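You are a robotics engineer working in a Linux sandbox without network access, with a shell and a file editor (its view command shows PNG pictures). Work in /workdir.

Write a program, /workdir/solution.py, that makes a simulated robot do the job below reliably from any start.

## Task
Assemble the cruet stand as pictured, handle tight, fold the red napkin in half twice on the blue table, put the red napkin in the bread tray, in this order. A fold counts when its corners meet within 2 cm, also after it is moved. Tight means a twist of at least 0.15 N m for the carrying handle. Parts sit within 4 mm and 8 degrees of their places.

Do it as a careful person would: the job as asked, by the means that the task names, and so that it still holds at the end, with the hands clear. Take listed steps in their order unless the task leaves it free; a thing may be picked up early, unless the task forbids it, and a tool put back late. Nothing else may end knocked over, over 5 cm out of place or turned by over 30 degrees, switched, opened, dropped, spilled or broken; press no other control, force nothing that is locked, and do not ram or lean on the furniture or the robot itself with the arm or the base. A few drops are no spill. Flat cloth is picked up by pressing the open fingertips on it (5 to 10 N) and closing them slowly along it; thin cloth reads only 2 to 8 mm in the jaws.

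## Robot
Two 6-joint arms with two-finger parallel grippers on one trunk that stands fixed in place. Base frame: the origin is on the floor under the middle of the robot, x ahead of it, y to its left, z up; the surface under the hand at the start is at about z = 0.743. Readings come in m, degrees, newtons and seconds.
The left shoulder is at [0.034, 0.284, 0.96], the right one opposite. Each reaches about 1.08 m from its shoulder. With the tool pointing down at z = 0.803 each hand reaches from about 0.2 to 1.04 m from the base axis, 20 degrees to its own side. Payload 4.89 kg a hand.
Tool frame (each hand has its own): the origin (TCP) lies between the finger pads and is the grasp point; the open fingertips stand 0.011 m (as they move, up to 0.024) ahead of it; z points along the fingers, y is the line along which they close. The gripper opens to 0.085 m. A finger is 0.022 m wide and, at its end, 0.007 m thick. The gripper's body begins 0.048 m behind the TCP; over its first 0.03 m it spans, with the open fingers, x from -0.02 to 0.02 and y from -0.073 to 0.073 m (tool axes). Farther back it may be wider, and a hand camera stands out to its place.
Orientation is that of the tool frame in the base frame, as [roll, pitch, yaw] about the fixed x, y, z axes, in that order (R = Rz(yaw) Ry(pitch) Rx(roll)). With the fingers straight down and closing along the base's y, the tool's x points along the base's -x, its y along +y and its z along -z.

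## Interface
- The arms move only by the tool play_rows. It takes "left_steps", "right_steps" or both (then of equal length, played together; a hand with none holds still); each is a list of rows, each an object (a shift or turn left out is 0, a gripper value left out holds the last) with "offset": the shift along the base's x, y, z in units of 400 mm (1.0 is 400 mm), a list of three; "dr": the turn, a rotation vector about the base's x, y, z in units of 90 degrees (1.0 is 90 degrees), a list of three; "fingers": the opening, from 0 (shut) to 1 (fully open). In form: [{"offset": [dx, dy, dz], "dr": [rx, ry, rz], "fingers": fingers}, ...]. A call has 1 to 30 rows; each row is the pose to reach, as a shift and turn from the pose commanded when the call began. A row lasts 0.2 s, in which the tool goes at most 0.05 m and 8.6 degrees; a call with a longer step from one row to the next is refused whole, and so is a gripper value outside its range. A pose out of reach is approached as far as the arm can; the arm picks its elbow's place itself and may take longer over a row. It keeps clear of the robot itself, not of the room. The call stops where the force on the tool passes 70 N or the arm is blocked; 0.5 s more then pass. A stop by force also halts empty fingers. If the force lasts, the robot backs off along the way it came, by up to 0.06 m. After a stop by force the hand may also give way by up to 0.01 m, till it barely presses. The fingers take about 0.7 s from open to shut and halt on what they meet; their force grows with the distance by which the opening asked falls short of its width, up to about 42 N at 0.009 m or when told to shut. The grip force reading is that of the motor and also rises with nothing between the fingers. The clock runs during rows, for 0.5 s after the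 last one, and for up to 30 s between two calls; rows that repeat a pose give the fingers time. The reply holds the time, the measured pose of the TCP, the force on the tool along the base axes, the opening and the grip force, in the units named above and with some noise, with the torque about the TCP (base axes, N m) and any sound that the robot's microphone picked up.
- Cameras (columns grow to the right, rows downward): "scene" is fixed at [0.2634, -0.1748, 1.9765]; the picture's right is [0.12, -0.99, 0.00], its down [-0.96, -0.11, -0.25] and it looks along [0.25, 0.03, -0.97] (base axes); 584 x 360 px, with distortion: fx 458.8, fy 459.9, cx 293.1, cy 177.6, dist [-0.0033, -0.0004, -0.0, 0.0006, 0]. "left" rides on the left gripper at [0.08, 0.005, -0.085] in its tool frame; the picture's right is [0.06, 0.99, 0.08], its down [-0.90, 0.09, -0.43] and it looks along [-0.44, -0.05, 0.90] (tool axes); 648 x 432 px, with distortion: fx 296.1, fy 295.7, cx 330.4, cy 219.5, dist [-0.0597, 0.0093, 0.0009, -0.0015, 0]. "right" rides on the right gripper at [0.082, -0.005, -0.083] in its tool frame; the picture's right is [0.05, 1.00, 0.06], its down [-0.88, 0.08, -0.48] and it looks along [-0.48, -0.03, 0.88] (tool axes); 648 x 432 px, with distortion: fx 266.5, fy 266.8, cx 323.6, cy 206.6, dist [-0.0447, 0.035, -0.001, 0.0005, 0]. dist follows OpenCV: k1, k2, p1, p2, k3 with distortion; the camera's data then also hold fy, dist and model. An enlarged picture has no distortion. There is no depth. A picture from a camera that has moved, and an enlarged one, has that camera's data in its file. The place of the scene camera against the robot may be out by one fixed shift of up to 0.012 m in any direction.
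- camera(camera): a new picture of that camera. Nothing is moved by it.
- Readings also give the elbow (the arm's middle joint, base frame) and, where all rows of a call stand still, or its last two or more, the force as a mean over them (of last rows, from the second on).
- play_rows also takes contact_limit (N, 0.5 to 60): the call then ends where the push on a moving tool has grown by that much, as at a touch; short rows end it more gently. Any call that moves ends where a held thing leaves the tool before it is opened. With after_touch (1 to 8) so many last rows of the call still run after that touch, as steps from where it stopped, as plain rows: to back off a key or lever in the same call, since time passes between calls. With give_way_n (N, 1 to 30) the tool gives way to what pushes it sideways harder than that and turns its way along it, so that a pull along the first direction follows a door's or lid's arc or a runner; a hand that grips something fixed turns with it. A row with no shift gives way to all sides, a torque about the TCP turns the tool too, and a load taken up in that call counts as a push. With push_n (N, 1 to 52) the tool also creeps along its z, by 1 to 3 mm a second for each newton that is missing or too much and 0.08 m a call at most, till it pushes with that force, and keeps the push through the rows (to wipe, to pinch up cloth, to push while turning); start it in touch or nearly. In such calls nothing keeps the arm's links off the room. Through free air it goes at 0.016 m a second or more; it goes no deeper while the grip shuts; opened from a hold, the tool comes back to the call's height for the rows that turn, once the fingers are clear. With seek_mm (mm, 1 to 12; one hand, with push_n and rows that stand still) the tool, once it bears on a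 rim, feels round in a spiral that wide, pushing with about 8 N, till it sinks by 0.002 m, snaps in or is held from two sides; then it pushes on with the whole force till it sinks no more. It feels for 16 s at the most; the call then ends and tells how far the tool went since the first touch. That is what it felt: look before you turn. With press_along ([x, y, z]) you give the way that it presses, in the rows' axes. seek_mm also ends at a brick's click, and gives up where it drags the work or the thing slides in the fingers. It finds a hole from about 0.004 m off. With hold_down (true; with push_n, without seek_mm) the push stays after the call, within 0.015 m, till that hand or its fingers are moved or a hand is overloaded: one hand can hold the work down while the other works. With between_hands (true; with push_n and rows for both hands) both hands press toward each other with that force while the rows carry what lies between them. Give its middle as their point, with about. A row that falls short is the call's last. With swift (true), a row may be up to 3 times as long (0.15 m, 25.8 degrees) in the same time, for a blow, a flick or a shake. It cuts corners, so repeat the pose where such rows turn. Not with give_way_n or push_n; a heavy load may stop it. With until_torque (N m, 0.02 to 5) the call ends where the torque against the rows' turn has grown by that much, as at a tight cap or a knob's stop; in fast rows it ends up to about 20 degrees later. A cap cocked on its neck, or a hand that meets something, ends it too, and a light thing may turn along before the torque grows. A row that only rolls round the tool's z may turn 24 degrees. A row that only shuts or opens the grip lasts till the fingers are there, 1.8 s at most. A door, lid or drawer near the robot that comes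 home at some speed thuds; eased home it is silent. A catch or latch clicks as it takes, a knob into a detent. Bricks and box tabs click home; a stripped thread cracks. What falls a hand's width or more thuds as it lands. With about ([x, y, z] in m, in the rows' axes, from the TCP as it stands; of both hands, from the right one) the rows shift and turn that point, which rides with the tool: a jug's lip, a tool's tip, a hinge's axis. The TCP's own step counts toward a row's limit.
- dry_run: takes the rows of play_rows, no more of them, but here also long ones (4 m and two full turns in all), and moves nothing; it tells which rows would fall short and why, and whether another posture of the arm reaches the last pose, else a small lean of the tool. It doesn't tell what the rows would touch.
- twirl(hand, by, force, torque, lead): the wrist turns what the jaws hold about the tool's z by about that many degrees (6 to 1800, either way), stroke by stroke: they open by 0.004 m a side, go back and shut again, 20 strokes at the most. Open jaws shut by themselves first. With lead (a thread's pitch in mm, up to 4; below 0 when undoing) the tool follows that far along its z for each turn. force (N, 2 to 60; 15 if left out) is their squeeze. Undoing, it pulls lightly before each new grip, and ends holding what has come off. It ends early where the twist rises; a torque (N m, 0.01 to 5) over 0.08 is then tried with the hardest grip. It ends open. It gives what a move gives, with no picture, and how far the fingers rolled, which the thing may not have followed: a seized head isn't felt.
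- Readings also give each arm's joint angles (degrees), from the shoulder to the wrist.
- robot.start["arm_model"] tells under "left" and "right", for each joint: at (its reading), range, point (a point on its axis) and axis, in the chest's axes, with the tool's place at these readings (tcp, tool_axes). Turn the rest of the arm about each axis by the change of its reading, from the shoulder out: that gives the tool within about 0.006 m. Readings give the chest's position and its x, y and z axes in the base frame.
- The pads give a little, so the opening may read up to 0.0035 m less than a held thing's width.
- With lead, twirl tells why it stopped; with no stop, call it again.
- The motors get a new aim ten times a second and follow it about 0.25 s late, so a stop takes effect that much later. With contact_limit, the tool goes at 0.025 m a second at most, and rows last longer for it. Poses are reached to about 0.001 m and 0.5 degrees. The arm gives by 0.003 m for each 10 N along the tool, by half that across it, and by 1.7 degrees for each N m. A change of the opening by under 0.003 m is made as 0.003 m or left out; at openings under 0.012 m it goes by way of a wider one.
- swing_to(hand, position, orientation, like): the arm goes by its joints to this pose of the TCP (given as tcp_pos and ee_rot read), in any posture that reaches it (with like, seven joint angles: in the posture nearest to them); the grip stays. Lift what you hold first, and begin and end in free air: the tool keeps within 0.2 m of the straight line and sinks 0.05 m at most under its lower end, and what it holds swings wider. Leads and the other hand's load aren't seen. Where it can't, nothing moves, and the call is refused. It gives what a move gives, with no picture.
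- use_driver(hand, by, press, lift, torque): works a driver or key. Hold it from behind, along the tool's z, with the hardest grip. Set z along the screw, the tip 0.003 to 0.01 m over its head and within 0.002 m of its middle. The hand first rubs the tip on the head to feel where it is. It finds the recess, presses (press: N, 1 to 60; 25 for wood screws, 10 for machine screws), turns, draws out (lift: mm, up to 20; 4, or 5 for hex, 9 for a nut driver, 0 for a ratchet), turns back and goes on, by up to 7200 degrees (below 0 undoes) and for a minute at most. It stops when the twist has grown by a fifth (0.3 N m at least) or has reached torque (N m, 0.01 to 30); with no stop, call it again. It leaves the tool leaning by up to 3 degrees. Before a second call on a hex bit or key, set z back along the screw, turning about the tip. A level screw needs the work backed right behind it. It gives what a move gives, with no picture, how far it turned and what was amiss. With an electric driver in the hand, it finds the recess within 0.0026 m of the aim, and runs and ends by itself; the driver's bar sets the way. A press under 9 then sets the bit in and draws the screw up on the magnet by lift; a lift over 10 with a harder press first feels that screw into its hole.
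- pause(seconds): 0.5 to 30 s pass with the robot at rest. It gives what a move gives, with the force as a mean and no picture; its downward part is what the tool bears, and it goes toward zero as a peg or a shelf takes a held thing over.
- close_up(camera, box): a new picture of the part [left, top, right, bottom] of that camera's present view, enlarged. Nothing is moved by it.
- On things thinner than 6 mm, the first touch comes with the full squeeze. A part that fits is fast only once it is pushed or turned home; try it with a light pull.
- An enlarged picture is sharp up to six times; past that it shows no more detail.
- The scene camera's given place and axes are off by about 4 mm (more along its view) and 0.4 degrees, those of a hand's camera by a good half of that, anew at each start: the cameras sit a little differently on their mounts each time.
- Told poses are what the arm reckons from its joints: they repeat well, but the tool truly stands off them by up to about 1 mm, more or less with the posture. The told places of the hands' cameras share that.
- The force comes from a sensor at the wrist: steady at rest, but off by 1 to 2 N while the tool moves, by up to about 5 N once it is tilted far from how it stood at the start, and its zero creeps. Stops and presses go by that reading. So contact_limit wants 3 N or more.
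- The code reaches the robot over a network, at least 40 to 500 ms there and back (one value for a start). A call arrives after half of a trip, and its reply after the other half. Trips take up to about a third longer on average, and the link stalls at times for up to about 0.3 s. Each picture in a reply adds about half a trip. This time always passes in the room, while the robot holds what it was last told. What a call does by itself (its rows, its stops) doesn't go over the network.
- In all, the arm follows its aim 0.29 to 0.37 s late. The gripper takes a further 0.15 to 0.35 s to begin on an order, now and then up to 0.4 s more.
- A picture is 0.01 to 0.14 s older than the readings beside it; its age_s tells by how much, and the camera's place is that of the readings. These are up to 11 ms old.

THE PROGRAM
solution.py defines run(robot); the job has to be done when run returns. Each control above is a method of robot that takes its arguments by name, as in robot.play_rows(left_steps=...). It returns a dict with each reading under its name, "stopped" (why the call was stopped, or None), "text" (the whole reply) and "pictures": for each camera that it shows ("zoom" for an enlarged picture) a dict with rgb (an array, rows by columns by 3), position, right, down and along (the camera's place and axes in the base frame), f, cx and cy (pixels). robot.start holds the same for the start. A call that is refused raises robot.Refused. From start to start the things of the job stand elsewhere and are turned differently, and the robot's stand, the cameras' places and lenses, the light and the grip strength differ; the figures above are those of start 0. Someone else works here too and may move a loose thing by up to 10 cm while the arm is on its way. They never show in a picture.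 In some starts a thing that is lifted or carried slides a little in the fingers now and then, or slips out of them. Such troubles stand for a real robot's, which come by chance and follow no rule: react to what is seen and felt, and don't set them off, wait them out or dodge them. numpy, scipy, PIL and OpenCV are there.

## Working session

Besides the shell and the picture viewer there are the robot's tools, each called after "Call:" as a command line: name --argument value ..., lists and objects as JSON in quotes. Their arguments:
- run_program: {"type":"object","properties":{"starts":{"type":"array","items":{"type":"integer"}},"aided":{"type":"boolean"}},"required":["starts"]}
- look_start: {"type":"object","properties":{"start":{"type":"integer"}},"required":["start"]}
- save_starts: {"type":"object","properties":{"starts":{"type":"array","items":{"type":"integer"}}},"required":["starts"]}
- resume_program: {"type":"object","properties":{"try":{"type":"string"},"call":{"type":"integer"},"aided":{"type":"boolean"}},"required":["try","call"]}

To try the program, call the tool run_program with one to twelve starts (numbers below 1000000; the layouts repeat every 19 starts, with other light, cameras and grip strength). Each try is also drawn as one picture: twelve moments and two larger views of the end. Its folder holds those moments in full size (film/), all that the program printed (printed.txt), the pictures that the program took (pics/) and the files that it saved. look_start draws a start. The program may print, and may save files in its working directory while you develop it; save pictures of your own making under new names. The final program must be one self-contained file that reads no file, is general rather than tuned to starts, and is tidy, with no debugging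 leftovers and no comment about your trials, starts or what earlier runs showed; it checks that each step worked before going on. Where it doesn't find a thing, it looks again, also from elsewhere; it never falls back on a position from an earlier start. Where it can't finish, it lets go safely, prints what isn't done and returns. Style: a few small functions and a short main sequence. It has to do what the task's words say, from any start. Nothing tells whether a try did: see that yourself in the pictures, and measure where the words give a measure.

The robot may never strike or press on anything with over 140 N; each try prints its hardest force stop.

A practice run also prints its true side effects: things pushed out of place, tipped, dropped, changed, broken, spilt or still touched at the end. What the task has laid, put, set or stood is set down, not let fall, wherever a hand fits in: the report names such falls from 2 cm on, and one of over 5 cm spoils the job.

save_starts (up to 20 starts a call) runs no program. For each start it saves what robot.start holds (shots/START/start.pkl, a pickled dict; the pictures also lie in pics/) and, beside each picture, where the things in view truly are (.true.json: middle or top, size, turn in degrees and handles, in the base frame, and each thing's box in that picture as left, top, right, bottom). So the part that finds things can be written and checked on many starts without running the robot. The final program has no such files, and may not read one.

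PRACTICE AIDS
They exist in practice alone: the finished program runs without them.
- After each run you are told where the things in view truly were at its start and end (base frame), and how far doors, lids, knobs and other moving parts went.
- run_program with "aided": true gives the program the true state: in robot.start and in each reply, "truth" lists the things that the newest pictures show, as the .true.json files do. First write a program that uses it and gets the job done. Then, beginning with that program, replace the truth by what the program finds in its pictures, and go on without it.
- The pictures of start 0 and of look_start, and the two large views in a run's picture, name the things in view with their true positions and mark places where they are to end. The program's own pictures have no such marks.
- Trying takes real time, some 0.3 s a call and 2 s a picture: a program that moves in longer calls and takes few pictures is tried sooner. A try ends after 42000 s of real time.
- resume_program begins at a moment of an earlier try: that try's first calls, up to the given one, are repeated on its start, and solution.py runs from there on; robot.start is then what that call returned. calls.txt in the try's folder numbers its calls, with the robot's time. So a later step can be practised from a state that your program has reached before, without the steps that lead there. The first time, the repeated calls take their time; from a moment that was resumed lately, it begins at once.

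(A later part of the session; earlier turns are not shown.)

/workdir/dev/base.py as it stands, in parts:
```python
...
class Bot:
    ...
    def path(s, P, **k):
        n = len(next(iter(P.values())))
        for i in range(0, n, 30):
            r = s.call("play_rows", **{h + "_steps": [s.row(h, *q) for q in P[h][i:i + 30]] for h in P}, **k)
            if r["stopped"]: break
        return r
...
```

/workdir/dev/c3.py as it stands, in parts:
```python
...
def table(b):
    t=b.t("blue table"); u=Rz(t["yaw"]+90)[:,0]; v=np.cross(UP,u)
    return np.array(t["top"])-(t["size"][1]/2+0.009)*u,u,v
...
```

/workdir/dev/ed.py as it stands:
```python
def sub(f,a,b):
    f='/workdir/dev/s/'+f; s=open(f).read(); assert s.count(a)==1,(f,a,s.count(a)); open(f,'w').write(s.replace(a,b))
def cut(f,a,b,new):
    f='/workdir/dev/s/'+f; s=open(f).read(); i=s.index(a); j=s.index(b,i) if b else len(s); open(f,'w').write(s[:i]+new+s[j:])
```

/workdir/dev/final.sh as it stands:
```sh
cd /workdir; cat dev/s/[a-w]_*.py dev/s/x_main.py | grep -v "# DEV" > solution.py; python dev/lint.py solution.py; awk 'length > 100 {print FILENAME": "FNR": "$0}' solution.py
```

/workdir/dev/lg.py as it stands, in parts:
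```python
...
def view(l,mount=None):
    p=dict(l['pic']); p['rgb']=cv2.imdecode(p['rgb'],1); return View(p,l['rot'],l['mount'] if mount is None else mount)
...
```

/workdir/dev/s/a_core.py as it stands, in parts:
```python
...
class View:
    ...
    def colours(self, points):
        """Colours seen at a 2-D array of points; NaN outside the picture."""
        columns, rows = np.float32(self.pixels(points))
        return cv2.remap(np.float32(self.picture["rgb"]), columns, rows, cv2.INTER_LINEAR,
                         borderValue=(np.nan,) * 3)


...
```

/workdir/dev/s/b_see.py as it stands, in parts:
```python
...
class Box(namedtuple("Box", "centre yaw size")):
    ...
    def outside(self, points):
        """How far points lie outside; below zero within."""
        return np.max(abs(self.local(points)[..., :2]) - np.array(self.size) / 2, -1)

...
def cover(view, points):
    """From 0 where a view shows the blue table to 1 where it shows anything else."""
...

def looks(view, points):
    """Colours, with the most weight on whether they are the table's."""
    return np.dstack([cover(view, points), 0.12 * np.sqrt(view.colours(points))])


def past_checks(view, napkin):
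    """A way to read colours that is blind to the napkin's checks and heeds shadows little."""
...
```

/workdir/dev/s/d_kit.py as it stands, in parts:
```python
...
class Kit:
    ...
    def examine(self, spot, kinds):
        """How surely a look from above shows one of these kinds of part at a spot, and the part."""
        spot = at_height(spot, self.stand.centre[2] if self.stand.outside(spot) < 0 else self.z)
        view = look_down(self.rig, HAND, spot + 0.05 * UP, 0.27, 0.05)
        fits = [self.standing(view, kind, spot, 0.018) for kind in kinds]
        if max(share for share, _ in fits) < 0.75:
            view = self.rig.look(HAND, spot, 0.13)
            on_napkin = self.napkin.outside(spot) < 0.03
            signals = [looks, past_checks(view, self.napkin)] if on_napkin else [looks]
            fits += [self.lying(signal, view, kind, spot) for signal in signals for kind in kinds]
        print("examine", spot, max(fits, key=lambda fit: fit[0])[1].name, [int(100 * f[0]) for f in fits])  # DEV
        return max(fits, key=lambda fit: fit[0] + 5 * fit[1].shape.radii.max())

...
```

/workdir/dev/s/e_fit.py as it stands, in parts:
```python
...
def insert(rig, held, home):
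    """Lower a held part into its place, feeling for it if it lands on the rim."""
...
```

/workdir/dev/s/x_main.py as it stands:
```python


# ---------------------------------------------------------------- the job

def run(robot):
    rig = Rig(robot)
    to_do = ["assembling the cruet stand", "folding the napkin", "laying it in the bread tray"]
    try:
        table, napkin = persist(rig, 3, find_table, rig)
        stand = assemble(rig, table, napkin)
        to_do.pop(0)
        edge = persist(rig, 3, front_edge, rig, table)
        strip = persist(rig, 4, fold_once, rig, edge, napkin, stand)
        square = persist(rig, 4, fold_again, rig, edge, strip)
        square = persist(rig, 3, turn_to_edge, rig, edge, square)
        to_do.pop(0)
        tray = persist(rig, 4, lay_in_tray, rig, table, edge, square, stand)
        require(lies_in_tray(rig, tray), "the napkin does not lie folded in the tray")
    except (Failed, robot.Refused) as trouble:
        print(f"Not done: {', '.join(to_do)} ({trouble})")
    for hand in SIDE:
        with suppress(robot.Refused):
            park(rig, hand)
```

```bash
cd /workdir; python - <<'E'
import sys; sys.path.insert(0,'dev')
from ed import *
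sub('b_see.py','''def looks(view, points):
    """Colours, with the most weight on whether they are the table's."""
    return np.dstack([cover(view, points), 0.12 * np.sqrt(view.colours(points))])
''','''def tints(view, points):
    return 0.25 * np.sqrt(view.colours(points))


def looks(view, points):
    """Colours, with the most weight on whether they are the table's."""
    return np.dstack([cover(view, points), 0.48 * tints(view, points)])
''')
sub('d_kit.py','''            on_napkin = self.napkin.outside(spot) < 0.03
            signals = [looks, past_checks(view, self.napkin)] if on_napkin else [looks]
''','''            signals = [looks, tints] if self.table.outside(spot) > -0.015 else [looks]
            if self.napkin.outside(spot) < 0.03:
                signals.append(past_checks(view, self.napkin))
''')
E
cat dev/s/c_table.py dev/s/f_cloth.py
```

```text
# ---------------------------------------------------------------- the table

TABLE, NAPKIN = (0.61, 1.025), 0.323
ROUGH_HEIGHT = 0.743


def require(done, complaint):
    if not done:
        raise Failed(complaint)


def rise(rig, hand, z):
    climb = z - rig.pose(hand).pos[2]
    if climb > 0.005:
        rig.shift(hand, climb * UP)


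def park(rig, hand):
    rise(rig, hand, ROUGH_HEIGHT + 0.22)
    rig.go(hand, Pose(np.array([0.48, 0.45 * SIDE[hand], ROUGH_HEIGHT + 0.33]), tool(0)))


def let_go(rig):
    """Set down what a hand still holds, and lift the hands clear."""
    for hand in SIDE:
        if rig.state[hand + "_finger_force"] > 3 and 0.0008 < rig.width(hand) < 0.07:
            height = rig.tips(hand)[2] - ROUGH_HEIGHT
            rig.shift(hand, -(height + 0.01) * UP, contact_limit=4, step=0.01)
            rig.grip([hand], rig.width(hand) + 0.016)
    for hand in SIDE:
        rise(rig, hand, ROUGH_HEIGHT + 0.22)


def persist(rig, attempts, step, *arguments):
    """Try a step till it works, letting go after each failure."""
    for rig.attempt in range(attempts):
        try:
            return step(*arguments)
        except (Failed, rig.robot.Refused, ValueError, cv2.error) as trouble:
            let_go(rig)
            require(rig.attempt < attempts - 1, str(trouble))
            print("Trying again:", trouble)


def look_down(rig, hand, point, height, radius=None, yaw=0.0, lean=-15.0):
    """A picture with the hand's camera right over a point."""
    pose = camera_over(rig, hand, point + height * UP, yaw, lean)
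    rise(rig, hand, min(pose.pos[2], ROUGH_HEIGHT + 0.21))
    rig.go(hand, pose)
    require(np.linalg.norm(rig.pose(hand).pos - pose.pos) < 0.03, "a view cannot be reached")
    return rig.look(hand, point, radius) if radius else rig.look(hand)


def table_outline(covered, grid):
    """The rectangle round the table-sized blue area, its yaw pointing away from the robot."""
    blue = ndimage.binary_opening(~covered, iterations=2)
    near = span(grid - grid.mean((0, 1))) < 0.4
    rough = find_box(blue, near, grid, [TABLE], range(-12, 13))
    points = grid[blue & (rough.outside(grid) < 0.008)]
    require(len(points) * CELL ** 2 > 0.1, "the blue table is not in view")
    centre, size, angle = cv2.minAreaRect(np.float32(points[:, :2]))
    return Box(at_height(centre, grid[0, 0, 2]), wrap(angle, 90), np.sort(size))


def feel_height(rig, hand, point):
    """The height of the surface at a point, by a light touch."""
    rot = tool(0)
    require(rig.go(hand, tips_at(point + 0.22 * UP, rot, 0), tips_at(point + 0.03 * UP, rot, 0)),
            "the way down to the table is blocked")
    presses = (rig.call("play_rows", **{hand + "_steps": [{}] * 10}, push_n=5) for _ in range(7))
    require(any(reply[hand + "_mean force"][2] > 3 for reply in presses), "the table is not felt")
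    z = rig.tips(hand)[2]
    rig.go(hand, tips_at(point + 0.03 * UP, rot), tips_at(point + 0.2 * UP, rot, OPEN))
    return z


def calibrate(rig, hand, napkin):
    """Learn how a hand's camera sits from four views of the napkin."""
    stations = (0, 0.36, -20), (-120, 0.28, 0), (0, 0.28, 0), (120, 0.28, 0)
    views = [look_down(rig, hand, napkin.centre - 0.05 * towards(yaw), height, yaw=yaw, lean=lean)
             for yaw, height, lean in stations]
    mount = fit_mount(views, napkin)
    if np.linalg.norm(mount[:3]) < 0.015 and np.linalg.norm(mount[3:]) < 0.03:
        rig.mount[hand] = mount


def find_table(rig):
    """The table's top and the napkin on it; calibrates both hand cameras."""
    views = [view for view, _ in rig.first.values()]
    for x, y in np.array([(0.6, 0.24), (0.68, 0.3)]) + 0.05 * rig.attempt:
        eyes = {hand: np.array([x, y * side, ROUGH_HEIGHT + 0.45]) for hand, side in SIDE.items()}
        rig.move({hand: [camera_over(rig, hand, eyes[hand], 0, -18)._replace(width=OPEN)]
                  for hand in SIDE})
        views += [rig.look(hand) for hand in SIDE]
    grid = Box(np.array([0.72, 0, ROUGH_HEIGHT]), 0, (1.0, 1.7)).grid()
    covered = cover_all(views, grid)
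    table = table_outline(covered, grid)
    napkin = find_box(covered, table.outside(grid) < -0.1, grid, [[NAPKIN] * 2], range(-44, 45, 4))
    park(rig, "left")
    z = feel_height(rig, "right", napkin.centre)
    napkin = napkin._replace(centre=at_height(napkin.centre, z + 0.001))
    calibrate(rig, "right", napkin)
    park(rig, "right")
    calibrate(rig, "left", napkin)
    table = table._replace(centre=at_height(table.centre, z - 0.001), size=table.size + 0.1)
    return table_outline(cover_all(views, table.grid()), table.grid()), napkin


# ---------------------------------------------------------------- handling cloth

# How far the cloth stands out over the table's edge, and where the lower fingertip comes up
# under it: outside that edge, and inside the cloth's side.
OVERHANG, BITE_OUT, BITE_IN = 0.027, 0.006, 0.015
# How far beyond the fingertips the cloth's held end comes to lie.
FLAP = {"left": 0.032, "right": 0.04}
# The sideways lean, in degrees, that keeps the two wrists apart.
SPLAY = {"left": 13, "right": -3}


def front_edge(rig, table):
    """A frame on the table's front edge straight ahead of the robot, measured from above."""
    edge = Box(table.point(-table.size[0] / 2, 0), table.yaw, None)
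    edge = edge._replace(centre=edge.point(0, -edge.centre[1]))
    view = look_down(rig, "right", edge.point(0, -0.05 * rig.attempt), 0.3)
    left = np.linspace(-0.25, 0.25, 50)
    offset, strength = scan(cover, view, edge.point(0, left), towards(edge.yaw + 0 * left), 0.03)
    x, agrees = robust_solve(np.c_[1 + 0 * left, -left], offset, 0.001)
    require(np.mean(agrees & (strength > 0.3)) > 0.5, "the table's edge is not found")
    return Box(edge.point(x[0], 0), edge.yaw + np.degrees(x[1]), None)


def cloth_box(views, edge, rough):
    """The box that the napkin fills, near where it should be."""
    grid = rough._replace(size=np.add(rough.size, 0.3)).grid()
    on_table = edge.local(grid)[..., 0] > 0.002
    covered = np.where(on_table, cover_all(views, grid), 0.6)
    box = find_box(covered, span(grid - rough.centre) < 0.12, grid, [rough.size],
                   rough.yaw + np.arange(-20, 21, 2))
    outside, covered = box.outside(grid)[on_table], covered[on_table]
    print("filled", covered[outside < 0].mean(), covered[abs(outside - 0.02) < 0.002].mean(), edge.local(box.centre), box.yaw - edge.yaw)  # DEV
    require(covered[outside < 0].mean() > 0.9, "the napkin does not lie flat and square")
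    if min(box.size) < 0.6 * NAPKIN:
        require(covered[abs(outside - 0.02) < CELL].mean() < 0.22, "the napkin's edges do not meet")
    return box


def find_cloth(rig, edge, rough):
    height = 0.2 + 0.5 * min(rough.size) + 0.02 * rig.attempt
    view = look_down(rig, "right", rough.centre, height, yaw=90)
    return view, cloth_box([view], edge, rough)


def trace(view, point, outward, aside, reach):
    """Move a point outward or inward, in line with the cloth's edge a little to its side."""
    points = point + aside + np.linspace(0, 0.012, 7)[:, None] * level(aside)
    offset, strength = scan(cover, view, points, outward + 0 * points, reach)
    return point + np.median(offset) * outward * (np.median(strength) > 0.25)


def cloth_corner(view, box, ahead, left, reach=0.015):
    """The cloth's corner near that corner of a box."""
    corner = box.point(*np.multiply(box.size, [ahead, left]) / 2)
    normals = ahead * towards(box.yaw), left * towards(box.yaw + 90)
    for inset, (outward, other) in product((reach + 0.005, 0.008), (normals[::-1], normals)):
        corner = trace(view, corner, outward, -inset * other, inset)
    return corner


def holds_cloth(rig, hands):
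    return all(rig.width(hand) > 0.0008 for hand in hands)


def slanted(hand, yaw, lean):
    """The fingers slant toward yaw, one behind the other, with the wrist and camera outward."""
    return tool(yaw, lean) @ turn("x", SPLAY[hand]) @ turn("z", 90 * SIDE[hand])


def scoop(rig, bites, yaw, lean):
    """Bring one finger of each hand up under cloth that overhangs the table, and grip it."""
    def lower_tips(*stations, **options):
        paths = {}
        for hand, bite in bites.items():
            rot = slanted(hand, yaw, lean)
            paths[hand] = [tips_at(bite + ahead * towards(yaw) + up * UP
                                   + SIDE[hand] * width / 2 * rot[:, 1], rot, width)
                           for ahead, up, width in stations]
        require(rig.move(paths, **options), "the table's edge cannot be reached")

    deepest = 0.018 - OPEN * np.sin(np.radians(lean))
    lower_tips((-0.034, 0.16, OPEN), (-0.034, 0.02, OPEN))
    lower_tips((-0.034, deepest + 0.005, OPEN), (-0.01, deepest, OPEN), contact_limit=8)
    closing = np.linspace((0, 0.004, OPEN), (0.01, 0.019, 0.015), 21)
    lower_tips(*closing, (0.01, 0.019, 0), step=0.008)
    rig.grip(bites, 0)
    print("scoop", [(rig.width(hand), rig.state[hand + "_contact_force"]) for hand in bites])  # DEV
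    require(holds_cloth(rig, bites), "the napkin is not in the fingers")


def slanted_path(hand, spot, yaw, stations, width=None):
    """Poses of the slanted fingertips, each so far ahead of and over a spot and at its lean."""
    return [tips_at(spot + ahead * towards(yaw) + up * UP, slanted(hand, yaw, lean), width)
            for ahead, up, lean in stations]


def lead(rig, spots, yaw, stations, step=0.012):
    """Lead the held napkin through these stations."""
    rig.move({hand: slanted_path(hand, spots[hand], yaw, stations) for hand in spots}, step)
    require(holds_cloth(rig, spots), "the napkin slipped out of the fingers")


def slip_out(rig, spots, yaw, station, ahead):
    """Open the fingers a little and draw them off, so that the flap between them falls flat."""
    stations = np.add(station, [(0, 0, 0)] * 4 + [(ahead, 0.011, 0), (1.3 * ahead, 0.07, 0)])
    rig.move({hand: slanted_path(hand, spots[hand], yaw, stations, 0.022) for hand in spots}, 0.01)


def slide(rig, cloth, end, yaw):
    """Press on the napkin with the open fingertips and move and turn it as a whole."""
    start, degrees = cloth.centre, yaw - cloth.yaw
    rig.go("right", *(tips_at(start + up * UP, tool(cloth.yaw + 45), OPEN) for up in (0.08, 0.009)))
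    rig.call("play_rows", right_steps=[{}] * 14, push_n=5)
    shares = np.r_[np.linspace(0, 1, 4 + int(max(span(end - start) / 0.012, abs(degrees) / 6))), 1]
    rig.call("play_rows", push_n=5, right_steps=[
        {"offset": (share * (end - start) / 0.4).tolist(), "dr": [0, 0, share * degrees / 90]}
        for share in shares])
    print("slid", rig.state["right_contact_force"], rig.pose("right").pos - end, rig.state["stopped"])  # DEV
    rig.shift("right", 0.06 * UP, step=0.02)


def present(rig, edge, cloth, overhang):
    """See that the folded napkin overhangs enough; gives its box and where to grip it."""
    for _ in range(3):
        view, cloth = find_cloth(rig, edge, cloth)
        far, middle = cloth_corner(view, cloth, 1, -1), edge.local(cloth.centre)
        lack = edge.local(far)[0] - cloth.size[0] - 0.008 + overhang + 0.004 * rig.attempt
        print("lack", lack, edge.local(far)); show("present", edge, rig)  # DEV
        if -0.008 < lack < 0.005 and abs(cloth.yaw - edge.yaw) < 7:
            break
        slide(rig, cloth, edge.point(middle[0] - lack, middle[1]), edge.yaw)
    bites = {}
    for hand, side in SIDE.items():
        rim = edge.point(0, edge.local(cloth.point(-middle[0], 0.08 * side))[1])
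        rim = trace(view, rim, side * towards(edge.yaw + 90), 0.006 * towards(edge.yaw), 0.015)
        print("rim", edge.local(rim))  # DEV
        bites[hand] = Box(rim, edge.yaw, None).point(-BITE_OUT, -BITE_IN * side)
    return cloth, bites


# ---------------------------------------------------------------- folding

def pinch_middle(rig, edge, napkin):
    """Pinch up the napkin at both ends of its middle line, the left hand at the near end."""
    spots = {hand: napkin.point(-0.14 * side, 0) for hand, side in SIDE.items()}
    rots = {hand: max((tool(napkin.yaw, lean) for lean in range(0, 45, 3)), key=lambda rot: all(
        within_reach(hand, tips_at(spots[hand] + [0.01, 0, up], rot), 0.01) for up in (0, 0.17)))
        for hand in SIDE}

    def over(hand, up, aside=0):
        return tips_at(spots[hand] + [0, aside * SIDE[hand], up], rots[hand], 0.04)

    rig.move({hand: [over(hand, 0.22, 0.12), over(hand, 0.14)] for hand in SIDE})
    views = [rig.look(hand) for hand in SIDE]
    require(span(cloth_box(views, edge, napkin).centre - napkin.centre) < 0.012, "the napkin moved")
    for hand, view, inset in zip(SIDE, views, (0.0335, -0.0135)):
        corners = [cloth_corner(view, napkin, -SIDE[hand], left) for left in (1, -1)]
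        print("corners", corners, span(corners[0] - corners[1]), np.degrees(np.arcsin(-rots[hand][2, 0])))  # DEV
        spots[hand] = napkin._replace(centre=np.mean(corners, 0)).point(inset, -0.0025)
    require(rig.move({hand: [over(hand, 0.05), over(hand, 0.01)] for hand in SIDE}),
            "the way to the napkin is blocked")
    rig.grip(SIDE, *[0.04] * 9, 0.03, 0.02, 0, 0, push_n=7)
    return spots


def fold_once(rig, edge, napkin, stand):
    """Lift the napkin by its middle line and lay it down double, one end over the table's edge."""
    rough = napkin._replace(centre=at_height(napkin.centre, edge.centre[2]))
    _, napkin = find_cloth(rig, edge, rough)
    clear_of_stand = edge.local(stand.grid())[..., 1].min() - 0.21
    lane = min(clear_of_stand, max(edge.local(napkin.centre)[1] - 0.05, 0))
    show("flat", edge, rig)  # DEV
    spots = pinch_middle(rig, edge, napkin)
    gripped, line = holds_cloth(rig, SIDE), spots["right"] - spots["left"]
    crease = Box(edge.point(0.0335 - OVERHANG, lane + 0.075), edge.yaw + 2, None)

    def laying(hand, ahead):
        rot = rig.pose(hand).rot
        turned = turn("z", crease.yaw - heading(line)) @ rot
        return [tips_at(spots[hand] + 0.17 * UP, rot),
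                *(tips_at(crease.point(ahead, -0.185 * share, 0.012 + 0.158 * share), turned)
                  for share in np.linspace(1, 0, 15))]

    if gripped:
        rig.move({"left": laying("left", 0), "right": laying("right", span(line))}, step=0.02)
    rig.grip(SIDE, 0.045)
    rig.move({hand: [raised(rig.pose(hand), 0.1)] for hand in SIDE}, step=0.03)
    park(rig, "left")
    require(gripped, "the napkin is not in the fingers")
    return Box(crease.point(0.131, -0.075), crease.yaw, (0.325, 0.16))


def fold_again(rig, edge, strip):
    """Take the strip's near corners over the table's edge and lay them on its far corners."""
    strip, bites = present(rig, edge, strip, OVERHANG)
    scoop(rig, bites, edge.yaw, 32)
    show("scooped", edge, rig)  # DEV
    lead(rig, bites, edge.yaw, [(0.028, 0.035, 30), (0.08, 0.09, 15), (0.145, 0.12, 0)], 0.02)
    far = Box(cloth_corner(rig.look("right"), strip, 1, -1, 0.02), strip.yaw, None)
    print("far", edge.local(far.centre)); show("apex", edge, rig)  # DEV
    spots = {hand: far.point(-FLAP[hand], BITE_IN) + bites[hand] - bites["right"] for hand in SIDE}
    lead(rig, spots, edge.yaw, [(-0.1, 0.105, 0), (-0.035, 0.055, 0), (0, 0.014, 0)])
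    show("laid", edge, rig)  # DEV
    slip_out(rig, spots, edge.yaw, (0, 0.014, 0), 0.03)
    park(rig, "left")
    return Box(far.point(-0.08, 0.08), edge.yaw, (0.16, 0.16))


# ---------------------------------------------------------------- the bread tray

def turn_to_edge(rig, edge, square):
    """Turn the folded napkin so that its four corners stand out over the table's edge."""
    view, square = find_cloth(rig, edge, square)
    print("square", [edge.local(cloth_corner(view, square, a, b)) for a in (1, -1) for b in (-1, 1)])  # DEV
    rig.look("right", square.centre, 0.11); show("RESULT f2", edge, rig)  # DEV
    corner = square.local(cloth_corner(view, square, 1, -1))
    lane = edge.local(square.centre)[1]
    goal = edge.point(-corner[1] - OVERHANG - 0.007, np.clip(0.03, lane, lane + 0.08))
    slide(rig, square, goal, edge.yaw - 90)
    return Box(goal, edge.yaw, square.size)


def find_tray(rig, table, middle):
    """The tray's rim, on the table round a point."""
    grid, views = Box(middle, table.yaw, (0.6, 0.7)).grid(), []
    for more in (0, 0.05, -0.05):
        views += [look_down(rig, "right", middle + [more - 0.06, left, 0], 0.38, yaw=90)
                  for left in (0.05, -0.08)]
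        covered = cover_all(views, grid) & (table.outside(grid) < -0.01)
        tray = find_box(covered, (grid - middle)[..., 1] < 0.18, grid,
                        np.outer([0.215, 0.23, 0.245], [1, 1]), table.yaw + np.arange(-44, 45, 4))
        view = look_down(rig, "right", tray.centre, 0.38, yaw=tray.yaw + 55)
        tray, share = fit_box(view, tray, 0.015, 0.001)
        print("tray", tray, share)  # DEV
        if share > 0.5:
            return tray
    raise Failed("the bread tray is not found")


def draw_down(rig, tray):
    """Lower the hanging napkin along a diagonal of the tray, so that it spreads out flat."""
    for slant, yaw in product((1, 0.7, 0.4, 0), (tray.yaw - 128, tray.yaw - 38)):
        goal = tray.centre + 0.063 * towards(yaw + 167) - 0.016 * UP
        stations = np.multiply([(0.25, 0.26, -25), (0.25, 0.22, -25), (0.16, 0.13, -22),
                                (0.11, 0.08, -10), (0.06, 0.04, 35), (0, 0.016, 40)], (1, 1, slant))
        if all(within_reach("right", pose) for pose in slanted_path("right", goal, yaw, stations)):
            break
    print("way", slant, yaw)  # DEV
    lead(rig, {"right": goal}, yaw, stations[:1], 0.02)
    lead(rig, {"right": goal}, yaw, stations[1:])
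    show("down", tray, rig); rig.look("right")  # DEV
    slip_out(rig, {"right": goal}, yaw, stations[-1], -0.026)


def lay_in_tray(rig, table, edge, square, stand):
    """Carry the folded napkin by its four corners and draw it down flat into the tray."""
    _, bites = present(rig, edge, square, OVERHANG + 0.006)
    bite = {"right": Box(bites["right"], edge.yaw, None).point(-0.007, 0.015)}
    scoop(rig, bite, edge.yaw + 55, 40)
    show("t scooped", edge, rig)  # DEV
    lead(rig, bite, edge.yaw + 55, [(0.02, 0.03, 40), (0.08, 0.12, 30), (0.12, 0.28, 10)], 0.02)
    tray = find_tray(rig, table, edge.point(0.26, edge.local(stand.centre)[1] - 0.6, 0.02))
    show("hung", edge, rig)  # DEV
    draw_down(rig, tray)
    return tray


def lies_in_tray(rig, tray):
    """Whether the napkin's red checks fill a square of its folded size within the tray."""
    grid = tray._replace(size=tray.size + 0.04).grid()
    view = look_down(rig, "right", tray.centre, 0.3, 0.16, tray.yaw + 90)
    red = log_colour(view, grid) @ [1, -2, 1]
    red = np.nan_to_num(red - np.nanmedian(red))
    checks = grid[ndimage.binary_opening(red > max(np.quantile(red, 0.99) / 2, 0.12), iterations=2)]
    print("checks", len(checks) * CELL ** 2, tray.outside(checks).max(), cv2.minAreaRect(np.float32(checks[:, :2]))[1]); show("RESULT tray", tray, rig)  # DEV
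    return (len(checks) * CELL ** 2 > 0.0025 and tray.outside(checks).max() < 0
            and max(cv2.minAreaRect(np.float32(checks[:, :2]))[1]) < 0.195)
```

```bash
cd /workdir; sh dev/final.sh; grep -n "DEV\|print(" solution.py; cp solution.py dev/final_071.py; wc solution.py
```

```text
undefined hand in top
undefined side in top
unused: [] lines 1321
456:            print("Trying again:", trouble)
1318:        print(f"Not done: {', '.join(to_do)} ({trouble})")
 1321  7770 63030 solution.py
```

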